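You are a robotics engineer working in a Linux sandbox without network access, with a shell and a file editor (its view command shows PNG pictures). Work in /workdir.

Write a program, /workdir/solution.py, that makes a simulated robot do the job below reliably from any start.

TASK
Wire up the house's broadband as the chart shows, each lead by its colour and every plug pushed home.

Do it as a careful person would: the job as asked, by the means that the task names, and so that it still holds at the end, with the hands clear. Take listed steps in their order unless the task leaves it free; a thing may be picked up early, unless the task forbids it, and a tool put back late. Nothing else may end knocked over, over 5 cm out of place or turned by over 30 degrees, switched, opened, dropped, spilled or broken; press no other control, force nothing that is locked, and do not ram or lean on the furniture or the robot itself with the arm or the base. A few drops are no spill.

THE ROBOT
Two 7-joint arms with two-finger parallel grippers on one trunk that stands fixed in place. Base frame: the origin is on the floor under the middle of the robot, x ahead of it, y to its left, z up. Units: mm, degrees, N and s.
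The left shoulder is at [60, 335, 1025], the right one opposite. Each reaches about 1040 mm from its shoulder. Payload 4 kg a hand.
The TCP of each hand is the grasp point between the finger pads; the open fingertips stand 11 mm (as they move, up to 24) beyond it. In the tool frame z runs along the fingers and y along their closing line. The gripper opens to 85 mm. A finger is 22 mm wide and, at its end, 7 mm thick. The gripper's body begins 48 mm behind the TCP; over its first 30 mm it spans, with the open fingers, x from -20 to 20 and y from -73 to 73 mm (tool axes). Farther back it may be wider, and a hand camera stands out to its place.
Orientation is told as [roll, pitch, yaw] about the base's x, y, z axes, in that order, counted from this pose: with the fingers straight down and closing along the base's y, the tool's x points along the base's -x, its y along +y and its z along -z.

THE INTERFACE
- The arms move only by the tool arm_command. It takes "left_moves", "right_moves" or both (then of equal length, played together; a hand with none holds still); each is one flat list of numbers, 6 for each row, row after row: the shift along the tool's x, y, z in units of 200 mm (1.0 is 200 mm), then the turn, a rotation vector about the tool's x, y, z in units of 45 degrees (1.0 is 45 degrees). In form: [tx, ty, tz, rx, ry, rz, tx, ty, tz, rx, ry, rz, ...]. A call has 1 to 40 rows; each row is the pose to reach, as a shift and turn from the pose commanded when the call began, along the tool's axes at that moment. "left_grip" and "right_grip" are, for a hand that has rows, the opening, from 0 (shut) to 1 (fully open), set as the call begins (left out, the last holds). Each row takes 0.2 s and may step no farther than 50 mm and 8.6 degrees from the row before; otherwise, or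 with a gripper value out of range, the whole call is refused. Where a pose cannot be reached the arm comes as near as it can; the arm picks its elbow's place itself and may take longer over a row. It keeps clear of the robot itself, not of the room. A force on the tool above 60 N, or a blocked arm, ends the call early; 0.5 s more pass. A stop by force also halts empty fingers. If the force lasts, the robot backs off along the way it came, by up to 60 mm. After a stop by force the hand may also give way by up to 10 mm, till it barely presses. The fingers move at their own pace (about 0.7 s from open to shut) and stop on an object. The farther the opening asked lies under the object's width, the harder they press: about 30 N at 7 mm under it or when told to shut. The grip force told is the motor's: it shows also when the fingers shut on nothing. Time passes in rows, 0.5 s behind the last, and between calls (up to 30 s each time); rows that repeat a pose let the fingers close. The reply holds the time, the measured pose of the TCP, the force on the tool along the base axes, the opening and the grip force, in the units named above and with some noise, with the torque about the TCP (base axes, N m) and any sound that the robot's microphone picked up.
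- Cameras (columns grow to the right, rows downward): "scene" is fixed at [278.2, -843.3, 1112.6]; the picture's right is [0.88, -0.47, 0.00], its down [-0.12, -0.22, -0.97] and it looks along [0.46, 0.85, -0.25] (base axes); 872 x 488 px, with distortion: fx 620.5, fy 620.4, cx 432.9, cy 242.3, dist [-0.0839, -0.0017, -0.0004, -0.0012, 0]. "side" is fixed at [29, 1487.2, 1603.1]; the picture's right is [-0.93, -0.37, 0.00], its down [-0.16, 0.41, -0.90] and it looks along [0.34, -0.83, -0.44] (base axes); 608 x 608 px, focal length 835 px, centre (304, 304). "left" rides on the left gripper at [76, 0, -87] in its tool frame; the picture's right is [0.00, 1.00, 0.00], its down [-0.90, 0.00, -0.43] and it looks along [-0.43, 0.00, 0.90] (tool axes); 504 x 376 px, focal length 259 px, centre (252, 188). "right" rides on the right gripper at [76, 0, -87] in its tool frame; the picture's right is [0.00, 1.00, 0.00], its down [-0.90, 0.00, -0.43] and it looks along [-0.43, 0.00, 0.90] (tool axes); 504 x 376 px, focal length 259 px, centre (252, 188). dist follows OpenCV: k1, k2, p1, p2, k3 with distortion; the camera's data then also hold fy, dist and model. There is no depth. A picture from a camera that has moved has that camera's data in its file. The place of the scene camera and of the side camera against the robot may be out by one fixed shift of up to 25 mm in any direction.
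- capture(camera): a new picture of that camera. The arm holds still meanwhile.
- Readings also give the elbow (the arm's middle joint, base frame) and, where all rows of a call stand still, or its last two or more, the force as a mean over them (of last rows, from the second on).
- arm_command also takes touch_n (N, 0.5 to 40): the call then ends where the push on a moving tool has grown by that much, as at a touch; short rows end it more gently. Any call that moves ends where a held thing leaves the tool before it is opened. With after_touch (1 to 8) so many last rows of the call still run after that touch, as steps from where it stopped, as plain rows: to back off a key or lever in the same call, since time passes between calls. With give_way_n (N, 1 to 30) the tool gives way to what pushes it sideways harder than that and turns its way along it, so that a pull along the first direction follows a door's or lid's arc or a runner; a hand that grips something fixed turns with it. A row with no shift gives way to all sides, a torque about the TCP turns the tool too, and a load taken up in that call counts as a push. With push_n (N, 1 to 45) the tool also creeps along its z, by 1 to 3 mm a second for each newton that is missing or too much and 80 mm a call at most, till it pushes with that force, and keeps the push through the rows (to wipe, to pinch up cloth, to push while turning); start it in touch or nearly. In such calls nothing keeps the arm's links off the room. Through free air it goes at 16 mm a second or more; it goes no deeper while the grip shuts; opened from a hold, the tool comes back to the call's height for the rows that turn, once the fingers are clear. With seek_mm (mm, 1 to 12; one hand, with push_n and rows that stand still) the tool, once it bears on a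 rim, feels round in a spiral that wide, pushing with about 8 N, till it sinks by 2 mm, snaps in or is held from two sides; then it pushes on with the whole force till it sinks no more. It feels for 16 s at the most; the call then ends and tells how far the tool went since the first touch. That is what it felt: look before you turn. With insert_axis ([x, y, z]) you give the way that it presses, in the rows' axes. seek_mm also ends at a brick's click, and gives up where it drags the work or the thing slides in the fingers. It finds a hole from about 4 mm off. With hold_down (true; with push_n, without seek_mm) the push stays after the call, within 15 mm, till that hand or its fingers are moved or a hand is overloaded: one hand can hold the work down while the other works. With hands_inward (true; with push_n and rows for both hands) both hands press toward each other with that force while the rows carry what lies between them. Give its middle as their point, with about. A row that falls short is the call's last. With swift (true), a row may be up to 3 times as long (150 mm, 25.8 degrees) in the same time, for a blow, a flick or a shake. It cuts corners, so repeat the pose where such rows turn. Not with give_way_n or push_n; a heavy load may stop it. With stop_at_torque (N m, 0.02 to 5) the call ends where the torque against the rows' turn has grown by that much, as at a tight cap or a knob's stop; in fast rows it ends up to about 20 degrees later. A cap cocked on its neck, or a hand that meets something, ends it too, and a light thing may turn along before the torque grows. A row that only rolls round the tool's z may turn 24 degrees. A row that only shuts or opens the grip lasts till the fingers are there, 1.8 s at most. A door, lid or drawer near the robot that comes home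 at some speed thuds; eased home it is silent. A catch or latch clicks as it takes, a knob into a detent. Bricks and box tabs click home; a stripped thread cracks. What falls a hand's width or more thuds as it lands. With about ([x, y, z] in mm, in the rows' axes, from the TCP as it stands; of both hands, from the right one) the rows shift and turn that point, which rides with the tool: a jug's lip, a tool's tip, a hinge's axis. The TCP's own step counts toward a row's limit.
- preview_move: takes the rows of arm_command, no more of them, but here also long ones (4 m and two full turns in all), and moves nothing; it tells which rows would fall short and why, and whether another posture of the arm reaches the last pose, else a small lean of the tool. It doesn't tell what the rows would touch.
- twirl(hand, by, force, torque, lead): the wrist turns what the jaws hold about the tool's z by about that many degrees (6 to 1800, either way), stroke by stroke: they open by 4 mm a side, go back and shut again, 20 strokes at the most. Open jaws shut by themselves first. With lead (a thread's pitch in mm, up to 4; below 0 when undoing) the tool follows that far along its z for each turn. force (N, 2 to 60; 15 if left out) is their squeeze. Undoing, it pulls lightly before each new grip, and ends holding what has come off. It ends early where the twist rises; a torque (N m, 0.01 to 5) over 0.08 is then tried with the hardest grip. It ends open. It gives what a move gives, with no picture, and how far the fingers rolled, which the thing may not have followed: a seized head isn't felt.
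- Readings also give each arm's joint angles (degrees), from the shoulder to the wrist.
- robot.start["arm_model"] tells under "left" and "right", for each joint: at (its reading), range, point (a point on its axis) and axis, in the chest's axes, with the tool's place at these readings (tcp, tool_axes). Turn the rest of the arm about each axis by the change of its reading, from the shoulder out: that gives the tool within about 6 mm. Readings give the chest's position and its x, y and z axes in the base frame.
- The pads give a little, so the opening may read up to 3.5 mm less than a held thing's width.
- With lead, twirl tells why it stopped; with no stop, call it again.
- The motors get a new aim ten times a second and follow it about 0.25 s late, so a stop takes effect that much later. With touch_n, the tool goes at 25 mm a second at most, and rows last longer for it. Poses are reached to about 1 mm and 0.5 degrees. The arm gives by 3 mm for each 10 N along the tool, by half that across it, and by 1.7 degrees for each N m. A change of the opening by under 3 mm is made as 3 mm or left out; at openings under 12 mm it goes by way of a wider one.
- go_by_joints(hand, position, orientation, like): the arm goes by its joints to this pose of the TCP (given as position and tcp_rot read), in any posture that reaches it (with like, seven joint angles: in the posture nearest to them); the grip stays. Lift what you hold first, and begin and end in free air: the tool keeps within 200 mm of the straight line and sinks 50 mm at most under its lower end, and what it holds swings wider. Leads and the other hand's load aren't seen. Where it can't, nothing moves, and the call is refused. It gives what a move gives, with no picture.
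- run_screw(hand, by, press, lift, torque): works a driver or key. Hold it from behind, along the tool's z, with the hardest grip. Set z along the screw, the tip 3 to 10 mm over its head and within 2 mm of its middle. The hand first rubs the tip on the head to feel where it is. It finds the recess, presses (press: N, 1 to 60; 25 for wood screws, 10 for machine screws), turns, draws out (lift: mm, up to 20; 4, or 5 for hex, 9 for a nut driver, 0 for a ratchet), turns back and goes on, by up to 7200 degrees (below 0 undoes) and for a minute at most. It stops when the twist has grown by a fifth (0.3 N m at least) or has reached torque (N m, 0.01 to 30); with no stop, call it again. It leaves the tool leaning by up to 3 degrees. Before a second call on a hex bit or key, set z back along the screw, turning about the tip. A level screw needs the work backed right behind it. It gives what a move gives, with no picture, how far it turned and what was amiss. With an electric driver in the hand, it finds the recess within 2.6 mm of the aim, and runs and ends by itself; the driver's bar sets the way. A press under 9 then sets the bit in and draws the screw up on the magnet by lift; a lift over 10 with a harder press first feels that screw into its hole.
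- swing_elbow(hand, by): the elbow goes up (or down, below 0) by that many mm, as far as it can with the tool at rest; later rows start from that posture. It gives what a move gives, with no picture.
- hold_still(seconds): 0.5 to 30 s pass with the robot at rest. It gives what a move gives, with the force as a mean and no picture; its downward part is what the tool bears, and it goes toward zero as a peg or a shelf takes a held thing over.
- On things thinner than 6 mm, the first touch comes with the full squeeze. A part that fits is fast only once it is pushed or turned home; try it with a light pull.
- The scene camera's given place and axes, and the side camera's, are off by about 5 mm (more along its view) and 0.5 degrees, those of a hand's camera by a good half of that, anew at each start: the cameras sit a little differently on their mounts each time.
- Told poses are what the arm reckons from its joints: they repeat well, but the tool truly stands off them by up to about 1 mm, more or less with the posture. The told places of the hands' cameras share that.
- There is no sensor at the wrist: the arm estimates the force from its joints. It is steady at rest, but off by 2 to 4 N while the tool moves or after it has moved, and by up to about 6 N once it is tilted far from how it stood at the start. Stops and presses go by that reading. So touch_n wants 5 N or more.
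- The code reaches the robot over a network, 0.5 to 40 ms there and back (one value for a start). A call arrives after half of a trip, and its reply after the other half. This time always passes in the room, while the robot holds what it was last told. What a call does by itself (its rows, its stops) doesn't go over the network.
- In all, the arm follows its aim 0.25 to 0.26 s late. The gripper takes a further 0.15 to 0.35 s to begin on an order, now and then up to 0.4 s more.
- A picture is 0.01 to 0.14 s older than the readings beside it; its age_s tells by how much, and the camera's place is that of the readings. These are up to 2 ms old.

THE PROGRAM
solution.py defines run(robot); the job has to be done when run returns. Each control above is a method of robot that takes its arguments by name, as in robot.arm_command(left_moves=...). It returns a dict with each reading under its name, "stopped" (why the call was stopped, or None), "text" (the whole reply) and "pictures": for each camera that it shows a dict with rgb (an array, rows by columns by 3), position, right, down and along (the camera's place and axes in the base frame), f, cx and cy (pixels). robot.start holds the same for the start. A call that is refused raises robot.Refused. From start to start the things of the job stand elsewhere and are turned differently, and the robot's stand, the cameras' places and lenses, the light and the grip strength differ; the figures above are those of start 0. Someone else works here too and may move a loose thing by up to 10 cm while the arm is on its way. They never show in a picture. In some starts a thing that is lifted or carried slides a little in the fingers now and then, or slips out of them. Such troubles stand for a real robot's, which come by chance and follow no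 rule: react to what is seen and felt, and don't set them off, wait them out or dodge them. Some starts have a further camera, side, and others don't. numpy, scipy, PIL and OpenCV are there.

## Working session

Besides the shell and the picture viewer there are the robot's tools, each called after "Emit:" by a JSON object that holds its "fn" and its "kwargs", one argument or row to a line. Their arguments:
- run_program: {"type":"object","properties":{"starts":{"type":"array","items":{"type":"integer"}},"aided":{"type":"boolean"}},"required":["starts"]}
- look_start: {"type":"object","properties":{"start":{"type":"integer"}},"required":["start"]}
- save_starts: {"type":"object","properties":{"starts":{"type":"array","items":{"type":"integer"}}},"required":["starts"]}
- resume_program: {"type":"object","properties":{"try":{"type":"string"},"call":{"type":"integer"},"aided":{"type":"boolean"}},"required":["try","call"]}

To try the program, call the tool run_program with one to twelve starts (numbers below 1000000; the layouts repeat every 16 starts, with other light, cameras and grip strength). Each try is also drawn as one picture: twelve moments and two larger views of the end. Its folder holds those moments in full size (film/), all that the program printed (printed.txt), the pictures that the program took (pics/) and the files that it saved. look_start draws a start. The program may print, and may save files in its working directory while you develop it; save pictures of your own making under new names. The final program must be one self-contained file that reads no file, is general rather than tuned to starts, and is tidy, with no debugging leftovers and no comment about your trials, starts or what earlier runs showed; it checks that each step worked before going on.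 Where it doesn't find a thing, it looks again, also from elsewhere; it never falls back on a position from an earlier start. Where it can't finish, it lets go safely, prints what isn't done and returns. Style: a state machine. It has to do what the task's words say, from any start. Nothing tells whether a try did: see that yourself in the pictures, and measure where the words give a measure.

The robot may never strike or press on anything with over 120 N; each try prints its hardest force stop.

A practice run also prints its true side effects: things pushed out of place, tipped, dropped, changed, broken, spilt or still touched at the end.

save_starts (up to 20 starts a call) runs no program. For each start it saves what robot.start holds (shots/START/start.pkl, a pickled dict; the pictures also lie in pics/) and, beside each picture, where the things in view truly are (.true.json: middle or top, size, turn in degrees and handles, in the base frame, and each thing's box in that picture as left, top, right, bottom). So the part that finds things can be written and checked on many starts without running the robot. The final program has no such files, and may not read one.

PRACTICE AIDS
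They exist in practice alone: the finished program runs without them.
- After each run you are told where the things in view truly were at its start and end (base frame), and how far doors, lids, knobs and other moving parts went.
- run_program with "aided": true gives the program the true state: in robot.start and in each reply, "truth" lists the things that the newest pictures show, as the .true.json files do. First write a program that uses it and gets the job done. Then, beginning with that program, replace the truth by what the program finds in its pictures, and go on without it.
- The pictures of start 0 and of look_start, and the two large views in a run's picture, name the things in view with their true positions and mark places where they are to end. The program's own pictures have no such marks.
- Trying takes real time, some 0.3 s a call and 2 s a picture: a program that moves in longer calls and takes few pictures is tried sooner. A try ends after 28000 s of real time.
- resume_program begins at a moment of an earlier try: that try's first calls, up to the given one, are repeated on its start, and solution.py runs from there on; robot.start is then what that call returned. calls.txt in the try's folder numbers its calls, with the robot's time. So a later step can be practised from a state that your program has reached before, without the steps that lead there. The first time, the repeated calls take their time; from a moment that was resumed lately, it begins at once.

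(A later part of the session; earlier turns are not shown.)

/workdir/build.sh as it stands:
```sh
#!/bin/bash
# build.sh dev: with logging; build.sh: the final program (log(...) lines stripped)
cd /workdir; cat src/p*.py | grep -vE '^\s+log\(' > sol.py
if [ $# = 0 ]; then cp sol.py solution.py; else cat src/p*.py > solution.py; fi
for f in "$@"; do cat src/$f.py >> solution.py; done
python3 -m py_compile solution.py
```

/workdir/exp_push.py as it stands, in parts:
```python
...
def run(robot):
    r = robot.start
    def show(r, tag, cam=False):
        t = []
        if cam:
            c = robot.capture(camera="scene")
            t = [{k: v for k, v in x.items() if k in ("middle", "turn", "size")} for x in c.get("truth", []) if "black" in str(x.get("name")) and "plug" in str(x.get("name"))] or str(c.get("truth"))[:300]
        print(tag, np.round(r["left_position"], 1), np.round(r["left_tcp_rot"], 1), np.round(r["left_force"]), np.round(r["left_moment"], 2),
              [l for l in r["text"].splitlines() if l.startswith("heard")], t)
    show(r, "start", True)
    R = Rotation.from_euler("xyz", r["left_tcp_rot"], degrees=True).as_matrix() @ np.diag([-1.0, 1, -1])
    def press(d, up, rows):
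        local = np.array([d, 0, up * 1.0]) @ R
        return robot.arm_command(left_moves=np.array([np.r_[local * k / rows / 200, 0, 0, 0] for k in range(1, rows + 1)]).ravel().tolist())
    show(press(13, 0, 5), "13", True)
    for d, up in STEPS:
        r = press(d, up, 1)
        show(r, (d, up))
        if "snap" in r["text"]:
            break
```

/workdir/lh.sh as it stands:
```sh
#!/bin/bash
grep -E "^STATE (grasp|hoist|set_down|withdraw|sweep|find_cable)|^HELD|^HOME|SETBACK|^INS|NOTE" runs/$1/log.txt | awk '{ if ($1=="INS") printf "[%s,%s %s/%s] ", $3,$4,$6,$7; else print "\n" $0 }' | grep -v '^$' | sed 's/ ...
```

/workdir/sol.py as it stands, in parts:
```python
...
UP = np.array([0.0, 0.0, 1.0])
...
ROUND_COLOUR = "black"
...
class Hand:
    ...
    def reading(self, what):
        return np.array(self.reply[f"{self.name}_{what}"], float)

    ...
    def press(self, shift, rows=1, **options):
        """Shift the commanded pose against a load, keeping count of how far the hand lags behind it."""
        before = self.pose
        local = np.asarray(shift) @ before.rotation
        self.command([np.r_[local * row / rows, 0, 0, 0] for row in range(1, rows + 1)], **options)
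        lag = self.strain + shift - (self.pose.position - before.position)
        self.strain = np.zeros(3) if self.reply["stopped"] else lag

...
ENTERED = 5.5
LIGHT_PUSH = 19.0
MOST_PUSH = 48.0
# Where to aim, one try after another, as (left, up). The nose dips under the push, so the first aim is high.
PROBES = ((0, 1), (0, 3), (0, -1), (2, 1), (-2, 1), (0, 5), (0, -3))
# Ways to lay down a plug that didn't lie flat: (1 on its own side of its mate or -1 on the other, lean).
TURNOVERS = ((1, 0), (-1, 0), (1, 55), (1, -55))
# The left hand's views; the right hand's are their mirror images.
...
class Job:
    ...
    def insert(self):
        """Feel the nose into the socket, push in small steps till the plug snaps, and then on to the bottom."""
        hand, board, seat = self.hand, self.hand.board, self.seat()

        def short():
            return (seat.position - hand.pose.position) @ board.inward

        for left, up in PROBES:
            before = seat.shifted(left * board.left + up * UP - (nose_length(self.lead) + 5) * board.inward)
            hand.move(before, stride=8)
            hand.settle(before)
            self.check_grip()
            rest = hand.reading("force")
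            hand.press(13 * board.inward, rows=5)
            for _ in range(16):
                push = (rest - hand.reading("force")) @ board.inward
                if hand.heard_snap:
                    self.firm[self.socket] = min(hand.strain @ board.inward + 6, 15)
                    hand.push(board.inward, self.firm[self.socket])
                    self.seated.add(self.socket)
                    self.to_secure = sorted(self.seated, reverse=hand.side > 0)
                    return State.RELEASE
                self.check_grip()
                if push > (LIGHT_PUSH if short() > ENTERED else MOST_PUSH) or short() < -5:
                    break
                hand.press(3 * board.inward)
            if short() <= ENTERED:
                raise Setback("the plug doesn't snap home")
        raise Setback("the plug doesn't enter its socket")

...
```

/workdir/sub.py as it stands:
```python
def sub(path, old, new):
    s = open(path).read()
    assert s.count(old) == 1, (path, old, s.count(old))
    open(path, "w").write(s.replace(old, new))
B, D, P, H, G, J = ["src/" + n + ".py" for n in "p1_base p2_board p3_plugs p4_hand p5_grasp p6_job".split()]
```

Emit:
{"fn": "resume_program", "kwargs": {
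  "try": "017_start5011",
  "call": 43,
  "aided": true
}}

```text
start 5011: the program ran to its end; ended at 80 s after 9 calls; force stops 0; side effects: bb black b is still touched; picture: runs/020_start5011/film.png
truly, at the start (base frame, mm): yellow lead middle [747.0, 454.0, 743.0]; yellow plug middle [871.0, 443.0, 746.0], turned -109.0 degrees; yellow plug middle [852.0, 388.0, 746.0], turned -109.0 degrees; black lead middle [629.0, 364.0, 743.0]; black plug middle [751.0, 374.0, 746.0], turned -99.0 degrees; black plug middle [742.0, 317.0, 746.0], turned -99.0 degrees; blue lead middle [734.0, -404.0, 743.0]; blue plug middle [847.0, -345.0, 746.0], turned -99.0 degrees; blue plug middle [838.0, -402.0, 746.0], turned -99.0 degrees; green lead middle [566.0, -363.0, 743.0]; green plug middle [685.0, -329.0, 746.0], turned -87.0 degrees; green plug middle [688.0, -387.0, 746.0], turned -87.0 degrees
truly, at the end (base frame, mm): yellow lead middle [747.0, 454.0, 743.0]; yellow plug middle [871.0, 443.0, 746.0], turned -109.0 degrees; yellow plug middle [852.0, 388.0, 746.0], turned -109.0 degrees; black lead middle [539.0, 148.0, 753.0]; black plug middle [615.0, 285.0, 747.0], turned -47.0 degrees; black plug middle [665.0, 73.0, 787.0], turned -90.0 degrees; blue lead middle [734.0, -404.0, 743.0]; blue plug middle [847.0, -345.0, 746.0], turned -99.0 degrees; blue plug middle [838.0, -402.0, 746.0], turned -99.0 degrees; green lead middle [566.0, -363.0, 743.0]; green plug middle [685.0, -329.0, 746.0], turned -87.0 degrees; green plug middle [688.0, -387.0, 746.0], turned -87.0 degrees; wiring chart middle [1006.0, 28.0, 898.0], turned -105.0 degrees
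start [641.1  71.3 808.3] [  0.2 -17.9   0.1] [-1.  2. -1.] [-0.07 -0.11 -0.04] [] [{'size': [13.0, 13.0, 50.0]}, {'size': [13.0, 13.0, 50.0]}]
13 [648.5  71.8 808. ] [  0.4 -17.2   0.1] [-13.   5.   1.] [-0.07 -0.17  0.07] [] [{'size': [13.0, 13.0, 50.0]}, {'size': [13.0, 13.0, 50.0]}]
(3, 0) [650.8  72.2 807.6] [  0.5 -17.    0.2] [-15.   6.   2.] [-0.02 -0.03  0.13] [] []
(3, 0) [651.6  72.3 806.9] [  0.6 -16.8   0. ] [-18.   6.   2.] [-0.07  0.04  0.19] [] []
(0, 2) [651.7  72.2 807. ] [  0.7 -16.6   0.1] [-18.   6.   1.] [-0.05  0.05  0.19] [] []
(0, 2) [651.8  72.3 807.1] [  0.6 -16.5   0. ] [-15.   5.  -3.] [-0.08  0.11  0.13] [] []
(3, 0) [652.8  72.3 807.4] [  0.7 -16.2   0. ] [-21.   7.  -1.] [-0.04  0.16  0.2 ] [] []
(3, 0) [657.4  72.5 807.8] [  0.6 -16.3   0. ] [-18.   6.  -2.] [0.07 0.21 0.1 ] ['heard: snap'] []
```

```bash
cd /workdir && sed -i 's/^STEPS = .*/STEPS = [(3, 0), (3, 2), (3, 2), (3, 2), (3, 0), (3, 0), (3, 0), (3, 0)]/; s/show(r, "start", True)/show(r, "start")/; s/show(press(13, 0, 5), "13", True)/show(press(13, 0, 5), "13")/' exp_push.py && cp exp_push.py solution.py
for r in runs/014_start* runs/016_start*; do ./lh.sh $(basename $r) 400 | grep -A2 "^HELD black" | grep -v '^--' | grep -vE "^(set_down|grasp)" | tr '\n' ' ' | sed 's/HELD black/\nHELD/g; s/\[0,1 /[/g' | cut -c1-190; done | grep -v '^$'
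```

```text
HELD [-1. 1.1 -0.7] -3.8 0.95 [5.4/8] [4.4/12] [1.9/14] [-0.4/16]  HOME black short -0.7 [12.3 0.9 0.6] 
HELD [-0.7 0.8 -0.5] -2.9 0.97 [4.3/6] [2.8/9] [-0.3/9]  HOME black short -0.8 [8.8 0.8 0.6] 
HELD [0. 0.3 0. ] -1.9 0.97 [4.8/7] [3.6/11] [2.4/14] [-1.7/13]  HOME black short -2.0 [10.9 0.4 1.5] 
HELD [-0.6 -0.2 -0.4] -3.3 0.97 [5.8/7] [4.6/11] [3.8/16] [3.0/20] [-1.5/16]  HOME black short -1.8 [14.6 0.4 1.9] 
HELD [-1.6 1.1 -1.1] -6.4 0.95 [5.6/4] [4.0/9] [1.3/9] [-0.6/12]  HOME black short -1.0 [11.3 0.9 1.8] 
HELD [-1. 1.1 -0.8] -7.0 0.96 [6.0/7] [5.3/10] [4.4/16] [3.2/19] [-0.8/17]  HOME black short -4.0 [13.5 1.3 1.6] 
HELD [-1.7 1.8 -1.2] -3.6 0.91 [6.5/8] [5.6/12] [4.7/17] [3.2/19] [-0.3/19]  HOME black short -0.8 [14.5 1.5 1. ] 
HELD [-1.5 1.3 -1.1] -5.4 0.95 [5.7/6] [4.2/10] [3.3/13] [-0.3/12]  HOME black short -1.0 [12.3 1.8 0.7] 
HELD [-0.8 0.4 -0.6] -1.6 0.97 [6.8/11] [4.6/11] [3.8/15] [2.7/19] [-1.5/16]  HOME black short -2.6 [13. -0.1 0.7] 
HELD [-0.9 -0.2 -0.7] -2.2 0.97 [5.6/7] [5.0/13] [4.2/17] [0.3/16]  HOME black short -0.7 [12.1 0.2 0.2] 
HELD [-0.8 0.4 -0.6] -2.4 0.97 [6.5/8] [4.3/8] [3.0/13] [-0.2/11]  HOME black short -1.9 [12.1 -0.9 0.2] 
HELD [-0.8 0.1 -0.5] -1.8 0.97 [6.0/7] [4.2/12] [3.6/15] [2.7/19] [-1.2/20]  HOME black short -3.2 [14.6 0.9 0.8] 
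HELD [-0.7 -0.2 -0.5] -3.6 0.97 [6.7/10] [4.5/11] [3.6/14] [-0.2/14]  HOME black short -1.3 [11.5 0.1 0.4] 
HELD [-0.7 -0.6 -0.5] -1.1 0.97 [5.1/5] [3.4/8] [-0.2/8]  HOME black short -0.8 [9.4 0.9 0. ] 
HELD [-0.7 0. -0.5] -2.9 0.98 [7.0/12] [4.5/13] [3.7/16] [0.6/16]  HOME black short -1.3 [13.3 -1.1 0.8] 
HELD [-1. -0.5 -0.7] -1.8 0.98 [5.7/8] [4.0/12] [0.8/10]  HOME black short 0.1 [9.6 0.1 0.5] 
HELD [-0.2 1. -0.1] -1.4 0.97 [7.0/14] [5.2/16] [4.4/20] [3.7/25] [2.7/29] [1.7/31] [0.6/34] [-4.3/32] [-6.8/33]  SETBACK the plug doesn't snap home 
HELD [-0.7 1.1 -0.5] -1.3 0.95 [6.5/9] [4.8/12] [4.2/17] [3.0/22] [-0.6/20]  HOME black short -1.7 [13.9 0.7 1.1] 
HELD [-2.4 0.6 -1.7] -0.3 0.96 SETBACK the plug has slid in the fingers 
HELD [-0.7 1.2 -0.5] -1.5 0.95 [4.7/6] [3.8/9] [1.8/12] [-1.2/13]  HOME black short -1.5 [11.7 1.5 1. ] 
HELD [-1.1 0.6 -0.8] -1.6 0.97 [6.2/9] [5.1/13] [4.3/18] [3.4/21] [-1.0/18]  HOME black short -1.3 [14.3 0.7 0.8] 
HELD [-1.6 0.4 -1.2] -2.9 0.98 [5.0/7] [3.7/11] [-0.2/12]  HOME black short -0.6 [ 9.2 0.7 -0.3] 
HELD [-0.8 -0.7 -0.6] -3.5 0.97 [5.0/6] [4.1/11] [3.1/15] [-1.2/14]  HOME black short -1.6 [11.1 -0.9 -0.1] 
HELD [-0.9 -0.7 -0.7] -3.7 0.97 [5.2/8] [4.5/12] [0.3/13]  HOME black short -0.7 [10.4 0.3 0.8] 
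HELD [-0.4 0.2 -0.3] -2.8 0.98 [5.1/5] [4.5/11] [3.8/15] [0.4/14]  HOME black short -1.3 [13.1 0.5 0.5] 
HELD [-0.4 -0.5 -0.3] -2.4 0.97 [5.4/6] [3.9/9] [1.2/10] [-0.8/11]  HOME black short -1.3 [11. 0.6 0.9] 
HELD [-1.4 1. -1. ] -5.6 0.97 [5.9/6] [5.0/10] [4.1/14] [-0.0/13]  HOME black short -0.5 [12.2 0.9 1.3] 
HELD [-1.1 1. -0.8] -6.0 0.96 [5.7/8] [4.8/11] [3.6/16] [2.6/20] [-1.3/19]  HOME black short -1.6 [14.6 1.4 0.7] 
HELD [-0.9 -0. -0.7] -2.2 0.97 [5.0/7] [4.1/10] [0.4/10]  HOME black short -1.1 [ 9.1 -0.4 1.6] 
HELD [-1.2 -0.9 -0.9] -3.9 0.97 [5.9/9] [5.1/13] [3.9/18] [0.9/17]  HOME black short -1.0 [14.6 0.2 0.4] 
HELD [-1.1 1.1 -0.9] -7.6 0.96 [6.0/6] [4.7/10] [1.3/8]  HOME black short 0.4 [10.3 1.8 -0.3] 
HELD [-0.7 0.7 -0.5] -3.9 0.97 [5.7/7] [4.1/10] [3.3/15] [0.1/16]  HOME black short -2.1 [12.9 1.6 0.6] 
HELD [-1.3 0.6 -0.9] -2.6 0.97 [6.6/8] [5.4/13] [4.3/16] [1.5/15] [-0.3/18]  HOME black short -1.2 [14.1 -0. 1.4] 
HELD [-1.5 0.5 -1. ] -2.4 0.97 [6.0/7] [5.0/11] [3.0/14] [0.3/13]  HOME black short 0.0 [12.8 1.6 0.3] 
HELD [-1.3 0.8 -1. ] -3.9 0.96 [5.9/7] [4.7/11] [2.1/12] [0.1/12]  HOME black short -0.7 [11.7 0.9 1.2] 
HELD [-1.3 0.6 -1. ] -2.8 0.97 [6.3/8] [5.2/13] [4.6/16] [-0.0/14]  HOME black short -0.4 [12.8 0.9 0.7] 
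HELD [-1.1 -0.4 -0.8] -2.4 0.98 [6.7/8] [5.1/12] [4.3/16] [-0.0/14]  HOME black short -1.2 [11.3 -0.7 0.2] 
HELD [-1.2 -0.7 -0.9] -2.7 0.97 [5.7/7] [4.6/11] [2.4/10] [-0.1/13]  HOME black short -0.6 [12.3 -0.2 0.4] 
HELD [-0.9 0.8 -0.7] -0.9 0.97 [4.8/8] [3.7/11] [0.5/11]  HOME black short -0.6 [8.8 0.5 1.3] 
HELD [-1. 0.6 -0.8] -2.9 0.98 [5.1/7] [4.0/10] [0.3/10]  HOME black short -0.8 [9.4 0.5 0. ] 
HELD [-0.7 0. -0.5] -3.4 0.97 [5.6/7] [5.0/12] [3.6/17] [-0.3/14]  HOME black short -0.8 [12.3 -0. 1. ] 
HELD [ 0.6 -0.2 0.5] -0.1 0.97 [4.4/6] [3.0/9] [-0.1/10] [-2.0/11]  HOME black short -2.4 [10.4 1.1 -0.2] 
HELD [-0.9 -0.2 -0.7] -4.2 0.97 [4.6/5] [3.2/9] [2.3/11] [-0.8/13]  HOME black short -2.1 [11. -0.8 1.7] 
HELD [-0.7 -0.4 -0.5] -2.9 0.98 [6.0/8] [4.7/12] [3.6/16] [0.2/13]  HOME black short -0.8 [12.5 -0.2 0.6] 
HELD [-0. 0.4 -0. ] -5.1 0.97 [5.2/8] [3.8/11] [1.3/12] [-0.8/16]  HOME black short -1.2 [11.8 0.1 0.1] 
HELD [-0.6 0.2 -0.4] -0.7 0.97 [5.5/7] [3.8/10] [2.0/14] [0.1/15] [-1.7/17]  HOME black short -1.9 [13.9 1.4 -0.4] 
HELD [-1.1 0.7 -0.8] -3.4 0.97 [6.0/7] [4.8/12] [3.8/15] [-0.3/14]  HOME black short -1.3 [11.5 0.2 0.3] 
HELD [-0.3 0.4 -0.2] -2.2 0.97 [4.5/5] [3.1/9] [2.2/13] [-1.0/14]  HOME black short -2.9 [12.2 0.6 1.2] 
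HELD [-1.2 0.3 -0.9] -1.4 0.98 [7.5/9] [7.3/16] [4.4/17] [1.5/17] [-0.2/20]  HOME black short -1.0 [14.2 -0.4 0. ] 
HELD [-1.1 -0.1 -0.8] -2.8 0.98 [6.2/12] [5.5/16] [4.9/21] [1.5/22] [-0.1/23]  HOME black short -0.6 [14.5 -0.1 0.4] 
```

Emit:
{"fn": "resume_program", "kwargs": {
  "try": "017_start5011",
  "call": 74
}}

```text
start 5011: the program ran to its end; ended at 119 s after 7 calls; force stops 0; side effects: bb black b is still touched; picture: runs/021_start5011/film.png
truly, at the start (base frame, mm): yellow lead middle [747.0, 454.0, 743.0]; yellow plug middle [871.0, 443.0, 746.0], turned -109.0 degrees; yellow plug middle [852.0, 388.0, 746.0], turned -109.0 degrees; black lead middle [629.0, 364.0, 743.0]; black plug middle [751.0, 374.0, 746.0], turned -99.0 degrees; black plug middle [742.0, 317.0, 746.0], turned -99.0 degrees; blue lead middle [734.0, -404.0, 743.0]; blue plug middle [847.0, -345.0, 746.0], turned -99.0 degrees; blue plug middle [838.0, -402.0, 746.0], turned -99.0 degrees; green lead middle [566.0, -363.0, 743.0]; green plug middle [685.0, -329.0, 746.0], turned -87.0 degrees; green plug middle [688.0, -387.0, 746.0], turned -87.0 degrees
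truly, at the end (base frame, mm): yellow lead middle [747.0, 454.0, 743.0]; yellow plug middle [871.0, 443.0, 746.0], turned -109.0 degrees; yellow plug middle [852.0, 388.0, 746.0], turned -109.0 degrees; black lead middle [536.0, 139.0, 755.0]; black plug middle [613.0, 271.0, 747.0], turned -50.0 degrees; black plug middle [664.0, 73.0, 789.0], turned -90.0 degrees; blue lead middle [734.0, -404.0, 743.0]; blue plug middle [847.0, -345.0, 746.0], turned -99.0 degrees; blue plug middle [838.0, -402.0, 746.0], turned -99.0 degrees; green lead middle [566.0, -363.0, 743.0]; green plug middle [685.0, -329.0, 746.0], turned -87.0 degrees; green plug middle [688.0, -387.0, 746.0], turned -87.0 degrees; wiring chart middle [1006.0, 28.0, 898.0], turned -105.0 degrees
start [640.8  71.3 808.6] [  0.1 -17.8  -0.1] [-1. -1. -1.] [ 0.27 -0.04 -0.02] [] []
13 [649.4  71.6 807.9] [  0.2 -17.3  -0.1] [-9.  2.  2.] [0.12 0.08 0.06] [] []
(3, 0) [649.6  71.7 807.9] [  0.4 -17.1  -0.1] [-14.   3.   2.] [0.21 0.07 0.09] [] []
(3, 2) [652.6  72.2 808.1] [  0.6 -16.9  -0.1] [-15.   4.   1.] [0.11 0.06 0.08] [] []
(3, 2) [653.3  72.3 808.4] [  0.7 -16.6  -0.2] [-19.   5.   0.] [0.15 0.11 0.14] [] []
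(3, 2) [655.1  72.3 809.9] [  0.7 -16.3  -0.2] [-22.   5.   0.] [0.13 0.28 0.03] [] []
(3, 0) [657.   72.3 811.1] [  0.8 -16.2  -0.2] [-23.   6.   2.] [0.17 0.36 0.14] [] []
(3, 0) [662.4  72.4 811. ] [  0.7 -16.5  -0.2] [-20.   6.   2.] [0.19 0.16 0.21] ['heard: snap'] []
```

Emit:
{"fn": "resume_program", "kwargs": {
  "try": "017_start5011",
  "call": 106
}}

```text
start 5011: the program ran to its end; ended at 163 s after 6 calls; force stops 0; side effects: bb black b is still touched; picture: runs/022_start5011/film.png
truly, at the start (base frame, mm): yellow lead middle [747.0, 454.0, 743.0]; yellow plug middle [871.0, 443.0, 746.0], turned -109.0 degrees; yellow plug middle [852.0, 388.0, 746.0], turned -109.0 degrees; black lead middle [629.0, 364.0, 743.0]; black plug middle [751.0, 374.0, 746.0], turned -99.0 degrees; black plug middle [742.0, 317.0, 746.0], turned -99.0 degrees; blue lead middle [734.0, -404.0, 743.0]; blue plug middle [847.0, -345.0, 746.0], turned -99.0 degrees; blue plug middle [838.0, -402.0, 746.0], turned -99.0 degrees; green lead middle [566.0, -363.0, 743.0]; green plug middle [685.0, -329.0, 746.0], turned -87.0 degrees; green plug middle [688.0, -387.0, 746.0], turned -87.0 degrees
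truly, at the end (base frame, mm): yellow lead middle [747.0, 454.0, 743.0]; yellow plug middle [871.0, 443.0, 746.0], turned -109.0 degrees; yellow plug middle [852.0, 388.0, 746.0], turned -109.0 degrees; black lead middle [533.0, 130.0, 755.0]; black plug middle [609.0, 258.0, 747.0], turned -49.0 degrees; black plug middle [664.0, 73.0, 789.0], turned -90.0 degrees; blue lead middle [734.0, -404.0, 743.0]; blue plug middle [847.0, -345.0, 746.0], turned -99.0 degrees; blue plug middle [838.0, -402.0, 746.0], turned -99.0 degrees; green lead middle [566.0, -363.0, 743.0]; green plug middle [685.0, -329.0, 746.0], turned -87.0 degrees; green plug middle [688.0, -387.0, 746.0], turned -87.0 degrees; wiring chart middle [1006.0, 28.0, 898.0], turned -105.0 degrees
start [641.5  71.1 807.4] [  0.3 -18.1  -0.4] [-0.  0.  0.] [ 0.02 -0.06  0.04] [] []
13 [649.9  72.2 807.7] [  0.5 -17.4  -0.3] [-10.   3.   2.] [0.   0.18 0.12] [] []
(3, 0) [651.7  72.5 807.9] [  0.5 -17.2  -0.2] [-13.   4.   2.] [-0.04  0.26  0.08] [] []
(3, 2) [652.3  72.4 807.9] [  0.6 -16.8  -0.2] [-16.   4.   1.] [0.   0.26 0.1 ] [] []
(3, 2) [653.5  72.4 808.2] [  0.7 -16.4  -0.3] [-21.   6.   0.] [0.12 0.29 0.13] [] []
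(3, 2) [657.5  72.7 810.1] [  0.6 -16.4  -0.3] [-20.   5.  -1.] [0.08 0.03 0.13] [] []
(3, 0) [659.6  72.5 810.1] [  0.7 -16.4  -0.4] [-21.   5.   0.] [0.1  0.03 0.17] ['heard: snap'] []
```

Emit:
{"fn": "resume_program", "kwargs": {
  "try": "017_start5011",
  "call": 138
}}

```text
start 5011: the program ran to its end; ended at 206 s after 6 calls; force stops 0; side effects: bb black b is still touched; picture: runs/023_start5011/film.png
truly, at the start (base frame, mm): yellow lead middle [747.0, 454.0, 743.0]; yellow plug middle [871.0, 443.0, 746.0], turned -109.0 degrees; yellow plug middle [852.0, 388.0, 746.0], turned -109.0 degrees; black lead middle [629.0, 364.0, 743.0]; black plug middle [751.0, 374.0, 746.0], turned -99.0 degrees; black plug middle [742.0, 317.0, 746.0], turned -99.0 degrees; blue lead middle [734.0, -404.0, 743.0]; blue plug middle [847.0, -345.0, 746.0], turned -99.0 degrees; blue plug middle [838.0, -402.0, 746.0], turned -99.0 degrees; green lead middle [566.0, -363.0, 743.0]; green plug middle [685.0, -329.0, 746.0], turned -87.0 degrees; green plug middle [688.0, -387.0, 746.0], turned -87.0 degrees
truly, at the end (base frame, mm): yellow lead middle [747.0, 454.0, 743.0]; yellow plug middle [871.0, 443.0, 746.0], turned -109.0 degrees; yellow plug middle [852.0, 388.0, 746.0], turned -109.0 degrees; black lead middle [532.0, 127.0, 754.0]; black plug middle [608.0, 250.0, 747.0], turned -54.0 degrees; black plug middle [665.0, 73.0, 789.0], turned -90.0 degrees; blue lead middle [734.0, -404.0, 743.0]; blue plug middle [847.0, -345.0, 746.0], turned -99.0 degrees; blue plug middle [838.0, -402.0, 746.0], turned -99.0 degrees; green lead middle [566.0, -363.0, 743.0]; green plug middle [685.0, -329.0, 746.0], turned -87.0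 degrees; green plug middle [688.0, -387.0, 746.0], turned -87.0 degrees; wiring chart middle [1006.0, 28.0, 898.0], turned -105.0 degrees
start [641.4  70.5 807.9] [  0.1 -18.2   0. ] [1. 1. 1.] [ 0.    0.16 -0.04] [] []
13 [649.7  71.4 807.7] [  0.3 -17.7   0. ] [-11.   3.   3.] [0.   0.   0.15] [] []
(3, 0) [650.2  71.6 807.6] [  0.4 -17.3  -0.1] [-16.   4.   3.] [0.1 0.1 0.2] [] []
(3, 2) [653.2  72.3 807.5] [  0.5 -17.1   0. ] [-17.   5.   1.] [0.15 0.03 0.19] [] []
(3, 2) [654.3  72.3 807.9] [  0.6 -16.7  -0.1] [-20.   6.   0.] [0.19 0.11 0.17] [] []
(3, 2) [655.3  72.5 808.7] [  0.7 -16.4  -0.1] [-22.   6.  -1.] [0.14 0.08 0.14] [] []
(3, 0) [659.8  72.4 808.9] [  0.7 -16.7  -0.1] [-20.   6.  -1.] [0.1  0.02 0.16] ['heard: snap'] []
```

```bash
cd /workdir && python3 - <<'E'
from sub import *
sub(J, "MOST_PUSH = 48.0\n", "MOST_PUSH = 48.0\n# The round plug tends to sit nose-up in the fingers. Where it sticks, the hand lifts by these steps as it pushes.\nSTICKING_PUSH = 16.0\nLIFTS = (2.0, 2.0)\n")
sub(J, """            rest = hand.reading("force")
            hand.press(13 * board.inward, rows=5)
""", """            rest = hand.reading("force")
            lifts = iter(LIFTS if self.lead == ROUND_COLOUR else ())
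            hand.press(13 * board.inward, rows=5)
""")
sub(J, """                hand.press(3 * board.inward)
""", """                lift = next(lifts, 0.0) if push > STICKING_PUSH and short() <= ENTERED else 0.0
                hand.press(3 * board.inward + lift * UP)
""")
E
./build.sh dev && awk 'length>120' sol.py; python3 -c "print([(s, s%16) for s in range(6000,6016)])"
```

```text
[(6000, 0), (6001, 1), (6002, 2), (6003, 3), (6004, 4), (6005, 5), (6006, 6), (6007, 7), (6008, 8), (6009, 9), (6010, 10), (6011, 11), (6012, 12), (6013, 13), (6014, 14), (6015, 15)]
```

Emit:
{"fn": "run_program", "kwargs": {
  "starts": [5011,6000,6001,6002,6004,6005,6006,6009,6010,6013,6014,6015]
}}

```text
start 5011: the program ran to its end; ended at 467 s after 318 calls; force stops 0; side effects: none; picture: runs/024_start5011/film.png
truly, at the start (base frame, mm): yellow lead middle [747.0, 454.0, 743.0]; yellow plug middle [871.0, 443.0, 746.0], turned -109.0 degrees; yellow plug middle [852.0, 388.0, 746.0], turned -109.0 degrees; black lead middle [629.0, 364.0, 743.0]; black plug middle [751.0, 374.0, 746.0], turned -99.0 degrees; black plug middle [742.0, 317.0, 746.0], turned -99.0 degrees; blue lead middle [734.0, -404.0, 743.0]; blue plug middle [847.0, -345.0, 746.0], turned -99.0 degrees; blue plug middle [838.0, -402.0, 746.0], turned -99.0 degrees; green lead middle [566.0, -363.0, 743.0]; green plug middle [685.0, -329.0, 746.0], turned -87.0 degrees; green plug middle [688.0, -387.0, 746.0], turned -87.0 degrees
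truly, at the end (base frame, mm): yellow lead middle [558.0, 125.0, 767.0]; yellow plug middle [666.0, 226.0, 788.0], turned -90.0 degrees; yellow plug middle [666.0, 23.0, 788.0], turned -90.0 degrees; black lead middle [550.0, 107.0, 761.0]; black plug middle [665.0, 145.0, 788.0], turned -90.0 degrees; black plug middle [665.0, 73.0, 787.0], turned -90.0 degrees; blue lead middle [561.0, -140.0, 767.0]; blue plug middle [666.0, -27.0, 788.0], turned -90.0 degrees; blue plug middle [666.0, -224.0, 788.0], turned -90.0 degrees; green lead middle [550.0, -114.0, 761.0]; green plug middle [666.0, -77.0, 788.0], turned -90.0 degrees; green plug middle [666.0, -152.0, 788.0], turned -90.0 degrees
green: LAN 2 to DOWNSTAIRS
blue: LAN 1 to UPSTAIRS
yellow: LINE to WAN
black: POWER 12 V to ROUTER 12 V
all plugs are home

start 6000: the program ran to its end; ended at 445 s after 309 calls; force stops 0; side effects: none; picture: runs/024_start6000/film.png
truly, at the start (base frame, mm): yellow lead middle [571.0, 457.0, 760.0]; yellow plug middle [680.0, 505.0, 748.0], turned -157.0 degrees; yellow plug middle [694.0, 447.0, 749.0], turned -5.0 degrees; black lead middle [643.0, 387.0, 743.0]; black plug middle [765.0, 380.0, 746.0], turned -106.0 degrees; black plug middle [747.0, 325.0, 746.0], turned -107.0 degrees; blue lead middle [729.0, -376.0, 743.0]; blue plug middle [853.0, -372.0, 746.0], turned -102.0 degrees; blue plug middle [841.0, -429.0, 746.0], turned -102.0 degrees; green lead middle [513.0, -255.0, 742.0]; green plug middle [633.0, -226.0, 746.0], turned -90.0 degrees; green plug middle [633.0, -284.0, 746.0], turned -90.0 degrees
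truly, at the end (base frame, mm): yellow lead middle [558.0, 123.0, 767.0]; yellow plug middle [666.0, 226.0, 788.0], turned -90.0 degrees; yellow plug middle [666.0, 23.0, 788.0], turned -90.0 degrees; black lead middle [550.0, 108.0, 761.0]; black plug middle [665.0, 145.0, 788.0], turned -90.0 degrees; black plug middle [665.0, 73.0, 788.0], turned -90.0 degrees; blue lead middle [557.0, -125.0, 767.0]; blue plug middle [666.0, -27.0, 788.0], turned -90.0 degrees; blue plug middle [666.0, -224.0, 788.0], turned -90.0 degrees; green lead middle [550.0, -114.0, 761.0]; green plug middle [666.0, -77.0, 788.0], turned -90.0 degrees; green plug middle [666.0, -152.0, 788.0], turned -90.0 degrees
green: LAN 2 to DOWNSTAIRS
blue: LAN 1 to UPSTAIRS
yellow: LINE to WAN
black: POWER 12 V to ROUTER 12 V
all plugs are home

start 6001: the program ran to its end; ended at 504 s after 318 calls; force stops 0; side effects: none; picture: runs/024_start6001/film.png
truly, at the start (base frame, mm): yellow lead middle [565.0, 484.0, 743.0]; yellow plug middle [687.0, 459.0, 746.0], turned -115.0 degrees; yellow plug middle [662.0, 406.0, 746.0], turned -115.0 degrees; black lead middle [677.0, 444.0, 749.0]; black plug middle [798.0, 447.0, 746.0], turned -103.0 degrees; black plug middle [785.0, 391.0, 746.0], turned -103.0 degrees; blue lead middle [733.0, -482.0, 743.0]; blue plug middle [821.0, -395.0, 746.0], turned -59.0 degrees; blue plug middle [852.0, -445.0, 746.0], turned -59.0 degrees; green lead middle [681.0, -355.0, 743.0]; green plug middle [779.0, -279.0, 746.0], turned -66.0 degrees; green plug middle [803.0, -332.0, 746.0], turned -66.0 degrees
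truly, at the end (base frame, mm): yellow lead middle [557.0, 175.0, 773.0]; yellow plug middle [666.0, 73.0, 788.0], turned 90.0 degrees; yellow plug middle [666.0, 276.0, 788.0], turned 90.0 degrees; black lead middle [550.0, 156.0, 762.0]; black plug middle [665.0, 195.0, 787.0], turned -90.0 degrees; black plug middle [665.0, 123.0, 787.0], turned -90.0 degrees; blue lead middle [557.0, -76.0, 767.0]; blue plug middle [666.0, 23.0, 788.0], turned -90.0 degrees; blue plug middle [666.0, -174.0, 788.0], turned -90.0 degrees; green lead middle [550.0, -66.0, 761.0]; green plug middle [666.0, -27.0, 788.0], turned -90.0 degrees; green plug middle [666.0, -102.0, 788.0], turned -90.0 degrees
green: LAN 2 to DOWNSTAIRS
blue: LAN 1 to UPSTAIRS
yellow: LINE to WAN
black: POWER 12 V to ROUTER 12 V
all plugs are home

start 6002: the program ran to its end; ended at 433 s after 295 calls; force stops 0; side effects: none; picture: runs/024_start6002/film.png
truly, at the start (base frame, mm): yellow lead middle [606.0, 356.0, 743.0]; yellow plug middle [715.0, 417.0, 746.0], turned -74.0 degrees; yellow plug middle [731.0, 361.0, 746.0], turned -74.0 degrees; black lead middle [661.0, 206.0, 743.0]; black plug middle [747.0, 294.0, 746.0], turned -58.0 degrees; black plug middle [778.0, 245.0, 746.0], turned -58.0 degrees; blue lead middle [742.0, -617.0, 743.0]; blue plug middle [826.0, -525.0, 746.0], turned -56.0 degrees; blue plug middle [858.0, -574.0, 746.0], turned -56.0 degrees; green lead middle [593.0, -478.0, 743.0]; green plug middle [712.0, -443.0, 746.0], turned -87.0 degrees; green plug middle [714.0, -501.0, 746.0], turned -88.0 degrees
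truly, at the end (base frame, mm): yellow lead middle [558.0, 23.0, 767.0]; yellow plug middle [666.0, 126.0, 788.0], turned -90.0 degrees; yellow plug middle [666.0, -77.0, 788.0], turned -90.0 degrees; black lead middle [550.0, 8.0, 761.0]; black plug middle [665.0, 45.0, 788.0], turned -90.0 degrees; black plug middle [665.0, -27.0, 788.0], turned -90.0 degrees; blue lead middle [557.0, -226.0, 767.0]; blue plug middle [666.0, -127.0, 788.0], turned -90.0 degrees; blue plug middle [666.0, -324.0, 788.0], turned -90.0 degrees; green lead middle [550.0, -214.0, 761.0]; green plug middle [666.0, -177.0, 788.0], turned -90.0 degrees; green plug middle [666.0, -252.0, 788.0], turned -90.0 degrees
green: LAN 2 to DOWNSTAIRS
blue: LAN 1 to UPSTAIRS
yellow: LINE to WAN
black: POWER 12 V to ROUTER 12 V
all plugs are home

start 6004: the program ran to its end; ended at 441 s after 304 calls; force stops 0; side effects: none; picture: runs/024_start6004/film.png
truly, at the start (base frame, mm): yellow lead middle [558.0, 453.0, 743.0]; yellow plug middle [674.0, 500.0, 746.0], turned -81.0 degrees; yellow plug middle [682.0, 443.0, 746.0], turned -81.0 degrees; black lead middle [643.0, 383.0, 743.0]; black plug middle [765.0, 387.0, 746.0], turned -102.0 degrees; black plug middle [753.0, 330.0, 746.0], turned -102.0 degrees; blue lead middle [711.0, -472.0, 743.0]; blue plug middle [824.0, -419.0, 746.0], turned -79.0 degrees; blue plug middle [835.0, -476.0, 746.0], turned -79.0 degrees; green lead middle [772.0, -344.0, 743.0]; green plug middle [879.0, -281.0, 746.0], turned -73.0 degrees; green plug middle [896.0, -336.0, 746.0], turned -73.0 degrees
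truly, at the end (base frame, mm): yellow lead middle [558.0, 123.0, 767.0]; yellow plug middle [666.0, 226.0, 788.0], turned -90.0 degrees; yellow plug middle [666.0, 23.0, 788.0], turned -90.0 degrees; black lead middle [550.0, 108.0, 760.0]; black plug middle [665.0, 145.0, 787.0], turned -90.0 degrees; black plug middle [665.0, 73.0, 788.0], turned -90.0 degrees; blue lead middle [557.0, -126.0, 767.0]; blue plug middle [666.0, -27.0, 788.0], turned -90.0 degrees; blue plug middle [666.0, -224.0, 788.0], turned -90.0 degrees; green lead middle [550.0, -116.0, 761.0]; green plug middle [666.0, -77.0, 788.0], turned -90.0 degrees; green plug middle [666.0, -152.0, 788.0], turned -90.0 degrees
green: LAN 2 to DOWNSTAIRS
blue: LAN 1 to UPSTAIRS
yellow: LINE to WAN
black: POWER 12 V to ROUTER 12 V
all plugs are home

start 6005: the program ran to its end; ended at 527 s after 356 calls; force stops 0; side effects: none; picture: runs/024_start6005/film.png
truly, at the start (base frame, mm): yellow lead middle [750.0, 396.0, 743.0]; yellow plug middle [831.0, 490.0, 746.0], turned -54.0 degrees; yellow plug middle [865.0, 443.0, 746.0], turned -54.0 degrees; black lead middle [609.0, 375.0, 744.0]; black plug middle [731.0, 381.0, 747.0], turned -101.0 degrees; black plug middle [721.0, 325.0, 746.0], turned -101.0 degrees; blue lead middle [739.0, -490.0, 743.0]; blue plug middle [859.0, -458.0, 746.0], turned -88.0 degrees; blue plug middle [861.0, -516.0, 746.0], turned -88.0 degrees; green lead middle [586.0, -364.0, 743.0]; green plug middle [699.0, -312.0, 746.0], turned -79.0 degrees; green plug middle [710.0, -369.0, 746.0], turned -79.0 degrees
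truly, at the end (base frame, mm): yellow lead middle [558.0, 123.0, 767.0]; yellow plug middle [667.0, 225.0, 788.0], turned -90.0 degrees; yellow plug middle [666.0, 23.0, 788.0], turned -90.0 degrees; black lead middle [550.0, 108.0, 761.0]; black plug middle [665.0, 145.0, 788.0], turned -90.0 degrees; black plug middle [665.0, 73.0, 788.0], turned -90.0 degrees; blue lead middle [557.0, -126.0, 767.0]; blue plug middle [666.0, -27.0, 788.0], turned -90.0 degrees; blue plug middle [666.0, -224.0, 788.0], turned -90.0 degrees; green lead middle [550.0, -114.0, 761.0]; green plug middle [666.0, -77.0, 788.0], turned -90.0 degrees; green plug middle [666.0, -152.0, 788.0], turned -90.0 degrees
green: LAN 2 to DOWNSTAIRS
blue: LAN 1 to UPSTAIRS
yellow: LINE to WAN
black: POWER 12 V to ROUTER 12 V
insert (black): the plug doesn't snap home
all plugs are home

start 6006: the program ran to its end; ended at 533 s after 373 calls; force stops 0; side effects: none; picture: runs/024_start6006/film.png
truly, at the start (base frame, mm): yellow lead middle [795.0, 222.0, 783.0]; yellow plug middle [864.0, 309.0, 746.0], turned -56.0 degrees; yellow plug middle [897.0, 261.0, 746.0], turned -56.0 degrees; black lead middle [570.0, 372.0, 743.0]; black plug middle [684.0, 325.0, 746.0], turned -126.0 degrees; black plug middle [649.0, 278.0, 746.0], turned -126.0 degrees; blue lead middle [754.0, -445.0, 743.0]; blue plug middle [863.0, -384.0, 746.0], turned -74.0 degrees; blue plug middle [878.0, -440.0, 746.0], turned -74.0 degrees; green lead middle [611.0, -417.0, 744.0]; green plug middle [730.0, -380.0, 746.0], turned -86.0 degrees; green plug middle [733.0, -437.0, 747.0], turned -87.0 degrees
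truly, at the end (base frame, mm): yellow lead middle [558.0, 69.0, 803.0]; yellow plug middle [667.0, 176.0, 788.0], turned -90.0 degrees; yellow plug middle [666.0, -27.0, 788.0], turned -90.0 degrees; black lead middle [550.0, 58.0, 761.0]; black plug middle [665.0, 95.0, 788.0], turned -90.0 degrees; black plug middle [665.0, 23.0, 788.0], turned -90.0 degrees; blue lead middle [557.0, -176.0, 767.0]; blue plug middle [666.0, -77.0, 788.0], turned -90.0 degrees; blue plug middle [666.0, -274.0, 788.0], turned -90.0 degrees; green lead middle [550.0, -164.0, 761.0]; green plug middle [666.0, -127.0, 788.0], turned -90.0 degrees; green plug middle [666.0, -202.0, 788.0], turned -90.0 degrees
green: LAN 2 to DOWNSTAIRS
blue: LAN 1 to UPSTAIRS
yellow: LINE to WAN
black: POWER 12 V to ROUTER 12 V
insert (green): the plug doesn't snap home
all plugs are home

start 6009: the program ran to its end; ended at 477 s after 322 calls; force stops 0; side effects: none; picture: runs/024_start6009/film.png
truly, at the start (base frame, mm): yellow lead middle [566.0, 513.0, 744.0]; yellow plug middle [691.0, 517.0, 746.0], turned -101.0 degrees; yellow plug middle [679.0, 473.0, 747.0], turned -92.0 degrees; black lead middle [635.0, 422.0, 746.0]; black plug middle [747.0, 372.0, 746.0], turned -125.0 degrees; black plug middle [714.0, 330.0, 746.0], turned -127.0 degrees; blue lead middle [568.0, -463.0, 743.0]; blue plug middle [692.0, -450.0, 746.0], turned -98.0 degrees; blue plug middle [684.0, -507.0, 746.0], turned -98.0 degrees; green lead middle [680.0, -381.0, 743.0]; green plug middle [802.0, -359.0, 746.0], turned -94.0 degrees; green plug middle [799.0, -417.0, 746.0], turned -94.0 degrees
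truly, at the end (base frame, mm): yellow lead middle [558.0, 122.0, 765.0]; yellow plug middle [667.0, 226.0, 788.0], turned -90.0 degrees; yellow plug middle [666.0, 23.0, 788.0], turned -90.0 degrees; black lead middle [550.0, 113.0, 762.0]; black plug middle [665.0, 145.0, 788.0], turned -90.0 degrees; black plug middle [665.0, 73.0, 788.0], turned -90.0 degrees; blue lead middle [557.0, -126.0, 766.0]; blue plug middle [666.0, -27.0, 788.0], turned -90.0 degrees; blue plug middle [666.0, -224.0, 788.0], turned -90.0 degrees; green lead middle [550.0, -114.0, 761.0]; green plug middle [666.0, -77.0, 788.0], turned -90.0 degrees; green plug middle [666.0, -152.0, 788.0], turned -90.0 degrees
green: LAN 2 to DOWNSTAIRS
blue: LAN 1 to UPSTAIRS
yellow: LINE to WAN
black: POWER 12 V to ROUTER 12 V
all plugs are home

start 6010: the program ran to its end; ended at 545 s after 370 calls; force stops 0; side effects: none; picture: runs/024_start6010/film.png
truly, at the start (base frame, mm): yellow lead middle [555.0, 425.0, 743.0]; yellow plug middle [630.0, 524.0, 746.0], turned -51.0 degrees; yellow plug middle [667.0, 479.0, 746.0], turned -51.0 degrees; black lead middle [668.0, 365.0, 743.0]; black plug middle [779.0, 417.0, 746.0], turned -79.0 degrees; black plug middle [790.0, 360.0, 746.0], turned -79.0 degrees; blue lead middle [517.0, -319.0, 742.0]; blue plug middle [640.0, -302.0, 746.0], turned -96.0 degrees; blue plug middle [634.0, -360.0, 746.0], turned -96.0 degrees; green lead middle [756.0, -251.0, 753.0]; green plug middle [882.0, -250.0, 746.0], turned -114.0 degrees; green plug middle [858.0, -303.0, 746.0], turned -114.0 degrees
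truly, at the end (base frame, mm): yellow lead middle [559.0, 174.0, 765.0]; yellow plug middle [667.0, 276.0, 788.0], turned -90.0 degrees; yellow plug middle [667.0, 73.0, 788.0], turned -90.0 degrees; black lead middle [549.0, 158.0, 764.0]; black plug middle [665.0, 195.0, 788.0], turned -90.0 degrees; black plug middle [665.0, 123.0, 788.0], turned -90.0 degrees; blue lead middle [558.0, -76.0, 764.0]; blue plug middle [666.0, 23.0, 788.0], turned -90.0 degrees; blue plug middle [666.0, -174.0, 788.0], turned -90.0 degrees; green lead middle [550.0, -80.0, 774.0]; green plug middle [666.0, -27.0, 788.0], turned -90.0 degrees; green plug middle [666.0, -102.0, 788.0], turned -90.0 degrees
green: LAN 2 to DOWNSTAIRS
blue: LAN 1 to UPSTAIRS
yellow: LINE to WAN
black: POWER 12 V to ROUTER 12 V
carry (yellow): the plug has slid in the fingers
grasp (green): the fingers shut to 0.0 mm, which isn't the plug's width
all plugs are home

start 6013: the program ran to its end; ended at 494 s after 336 calls; force stops 0; side effects: none; picture: runs/024_start6013/film.png
truly, at the start (base frame, mm): yellow lead middle [748.0, 602.0, 743.0]; yellow plug middle [865.0, 561.0, 746.0], turned -123.0 degrees; yellow plug middle [834.0, 512.0, 746.0], turned -123.0 degrees; black lead middle [621.0, 381.0, 743.0]; black plug middle [734.0, 428.0, 746.0], turned -81.0 degrees; black plug middle [743.0, 370.0, 746.0], turned -81.0 degrees; blue lead middle [650.0, -414.0, 743.0]; blue plug middle [774.0, -424.0, 746.0], turned -108.0 degrees; blue plug middle [755.0, -479.0, 746.0], turned -108.0 degrees; green lead middle [734.0, -257.0, 743.0]; green plug middle [862.0, -258.0, 746.0], turned -123.0 degrees; green plug middle [831.0, -307.0, 746.0], turned -123.0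 degrees
truly, at the end (base frame, mm): yellow lead middle [558.0, 174.0, 767.0]; yellow plug middle [667.0, 276.0, 788.0], turned -90.0 degrees; yellow plug middle [667.0, 73.0, 788.0], turned -90.0 degrees; black lead middle [550.0, 157.0, 761.0]; black plug middle [665.0, 195.0, 788.0], turned -90.0 degrees; black plug middle [665.0, 123.0, 788.0], turned -90.0 degrees; blue lead middle [557.0, -75.0, 767.0]; blue plug middle [666.0, 23.0, 788.0], turned -90.0 degrees; blue plug middle [666.0, -174.0, 787.0], turned -90.0 degrees; green lead middle [555.0, -93.0, 764.0]; green plug middle [666.0, -27.0, 788.0], turned -90.0 degrees; green plug middle [666.0, -102.0, 788.0], turned -90.0 degrees
green: LAN 2 to DOWNSTAIRS
blue: LAN 1 to UPSTAIRS
yellow: LINE to WAN
black: POWER 12 V to ROUTER 12 V
all plugs are home

start 6014: the program ran to its end; ended at 438 s after 296 calls; force stops 0; side effects: none; picture: runs/024_start6014/film.png
truly, at the start (base frame, mm): yellow lead middle [776.0, 426.0, 743.0]; yellow plug middle [872.0, 487.0, 746.0], turned -56.0 degrees; yellow plug middle [905.0, 439.0, 746.0], turned -56.0 degrees; black lead middle [604.0, 293.0, 743.0]; black plug middle [683.0, 386.0, 747.0], turned -54.0 degrees; black plug middle [717.0, 339.0, 746.0], turned -54.0 degrees; blue lead middle [767.0, -542.0, 743.0]; blue plug middle [845.0, -445.0, 746.0], turned -52.0 degrees; blue plug middle [880.0, -491.0, 746.0], turned -52.0 degrees; green lead middle [542.0, -343.0, 743.0]; green plug middle [664.0, -316.0, 746.0], turned -91.0 degrees; green plug middle [662.0, -374.0, 746.0], turned -91.0 degrees
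truly, at the end (base frame, mm): yellow lead middle [559.0, 135.0, 767.0]; yellow plug middle [667.0, 226.0, 788.0], turned -90.0 degrees; yellow plug middle [666.0, 23.0, 788.0], turned -90.0 degrees; black lead middle [550.0, 107.0, 761.0]; black plug middle [665.0, 145.0, 788.0], turned -90.0 degrees; black plug middle [665.0, 73.0, 788.0], turned -90.0 degrees; blue lead middle [557.0, -126.0, 767.0]; blue plug middle [666.0, -27.0, 788.0], turned -90.0 degrees; blue plug middle [666.0, -224.0, 788.0], turned -90.0 degrees; green lead middle [550.0, -114.0, 761.0]; green plug middle [666.0, -77.0, 788.0], turned -90.0 degrees; green plug middle [666.0, -152.0, 788.0], turned -90.0 degrees
green: LAN 2 to DOWNSTAIRS
blue: LAN 1 to UPSTAIRS
yellow: LINE to WAN
black: POWER 12 V to ROUTER 12 V
all plugs are home

start 6015: the program ran to its end; ended at 434 s after 297 calls; force stops 0; side effects: none; picture: runs/024_start6015/film.png
truly, at the start (base frame, mm): yellow lead middle [650.0, 474.0, 743.0]; yellow plug middle [775.0, 472.0, 746.0], turned -104.0 degrees; yellow plug middle [761.0, 416.0, 746.0], turned -104.0 degrees; black lead middle [627.0, 364.0, 743.0]; black plug middle [749.0, 370.0, 746.0], turned -101.0 degrees; black plug middle [738.0, 313.0, 746.0], turned -101.0 degrees; blue lead middle [747.0, -411.0, 743.0]; blue plug middle [867.0, -380.0, 746.0], turned -89.0 degrees; blue plug middle [868.0, -438.0, 746.0], turned -89.0 degrees; green lead middle [505.0, -241.0, 741.0]; green plug middle [626.0, -213.0, 746.0], turned -90.0 degrees; green plug middle [626.0, -271.0, 746.0], turned -90.0 degrees
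truly, at the end (base frame, mm): yellow lead middle [558.0, 124.0, 767.0]; yellow plug middle [666.0, 226.0, 788.0], turned -90.0 degrees; yellow plug middle [666.0, 23.0, 788.0], turned -90.0 degrees; black lead middle [550.0, 107.0, 760.0]; black plug middle [665.0, 145.0, 788.0], turned -90.0 degrees; black plug middle [664.0, 73.0, 787.0], turned -89.0 degrees; blue lead middle [557.0, -126.0, 767.0]; blue plug middle [666.0, -27.0, 788.0], turned -90.0 degrees; blue plug middle [666.0, -224.0, 788.0], turned -90.0 degrees; green lead middle [550.0, -114.0, 761.0]; green plug middle [666.0, -77.0, 788.0], turned -90.0 degrees; green plug middle [666.0, -152.0, 788.0], turned -90.0 degrees
green: LAN 2 to DOWNSTAIRS
blue: LAN 1 to UPSTAIRS
yellow: LINE to WAN
black: POWER 12 V to ROUTER 12 V
all plugs are home
```

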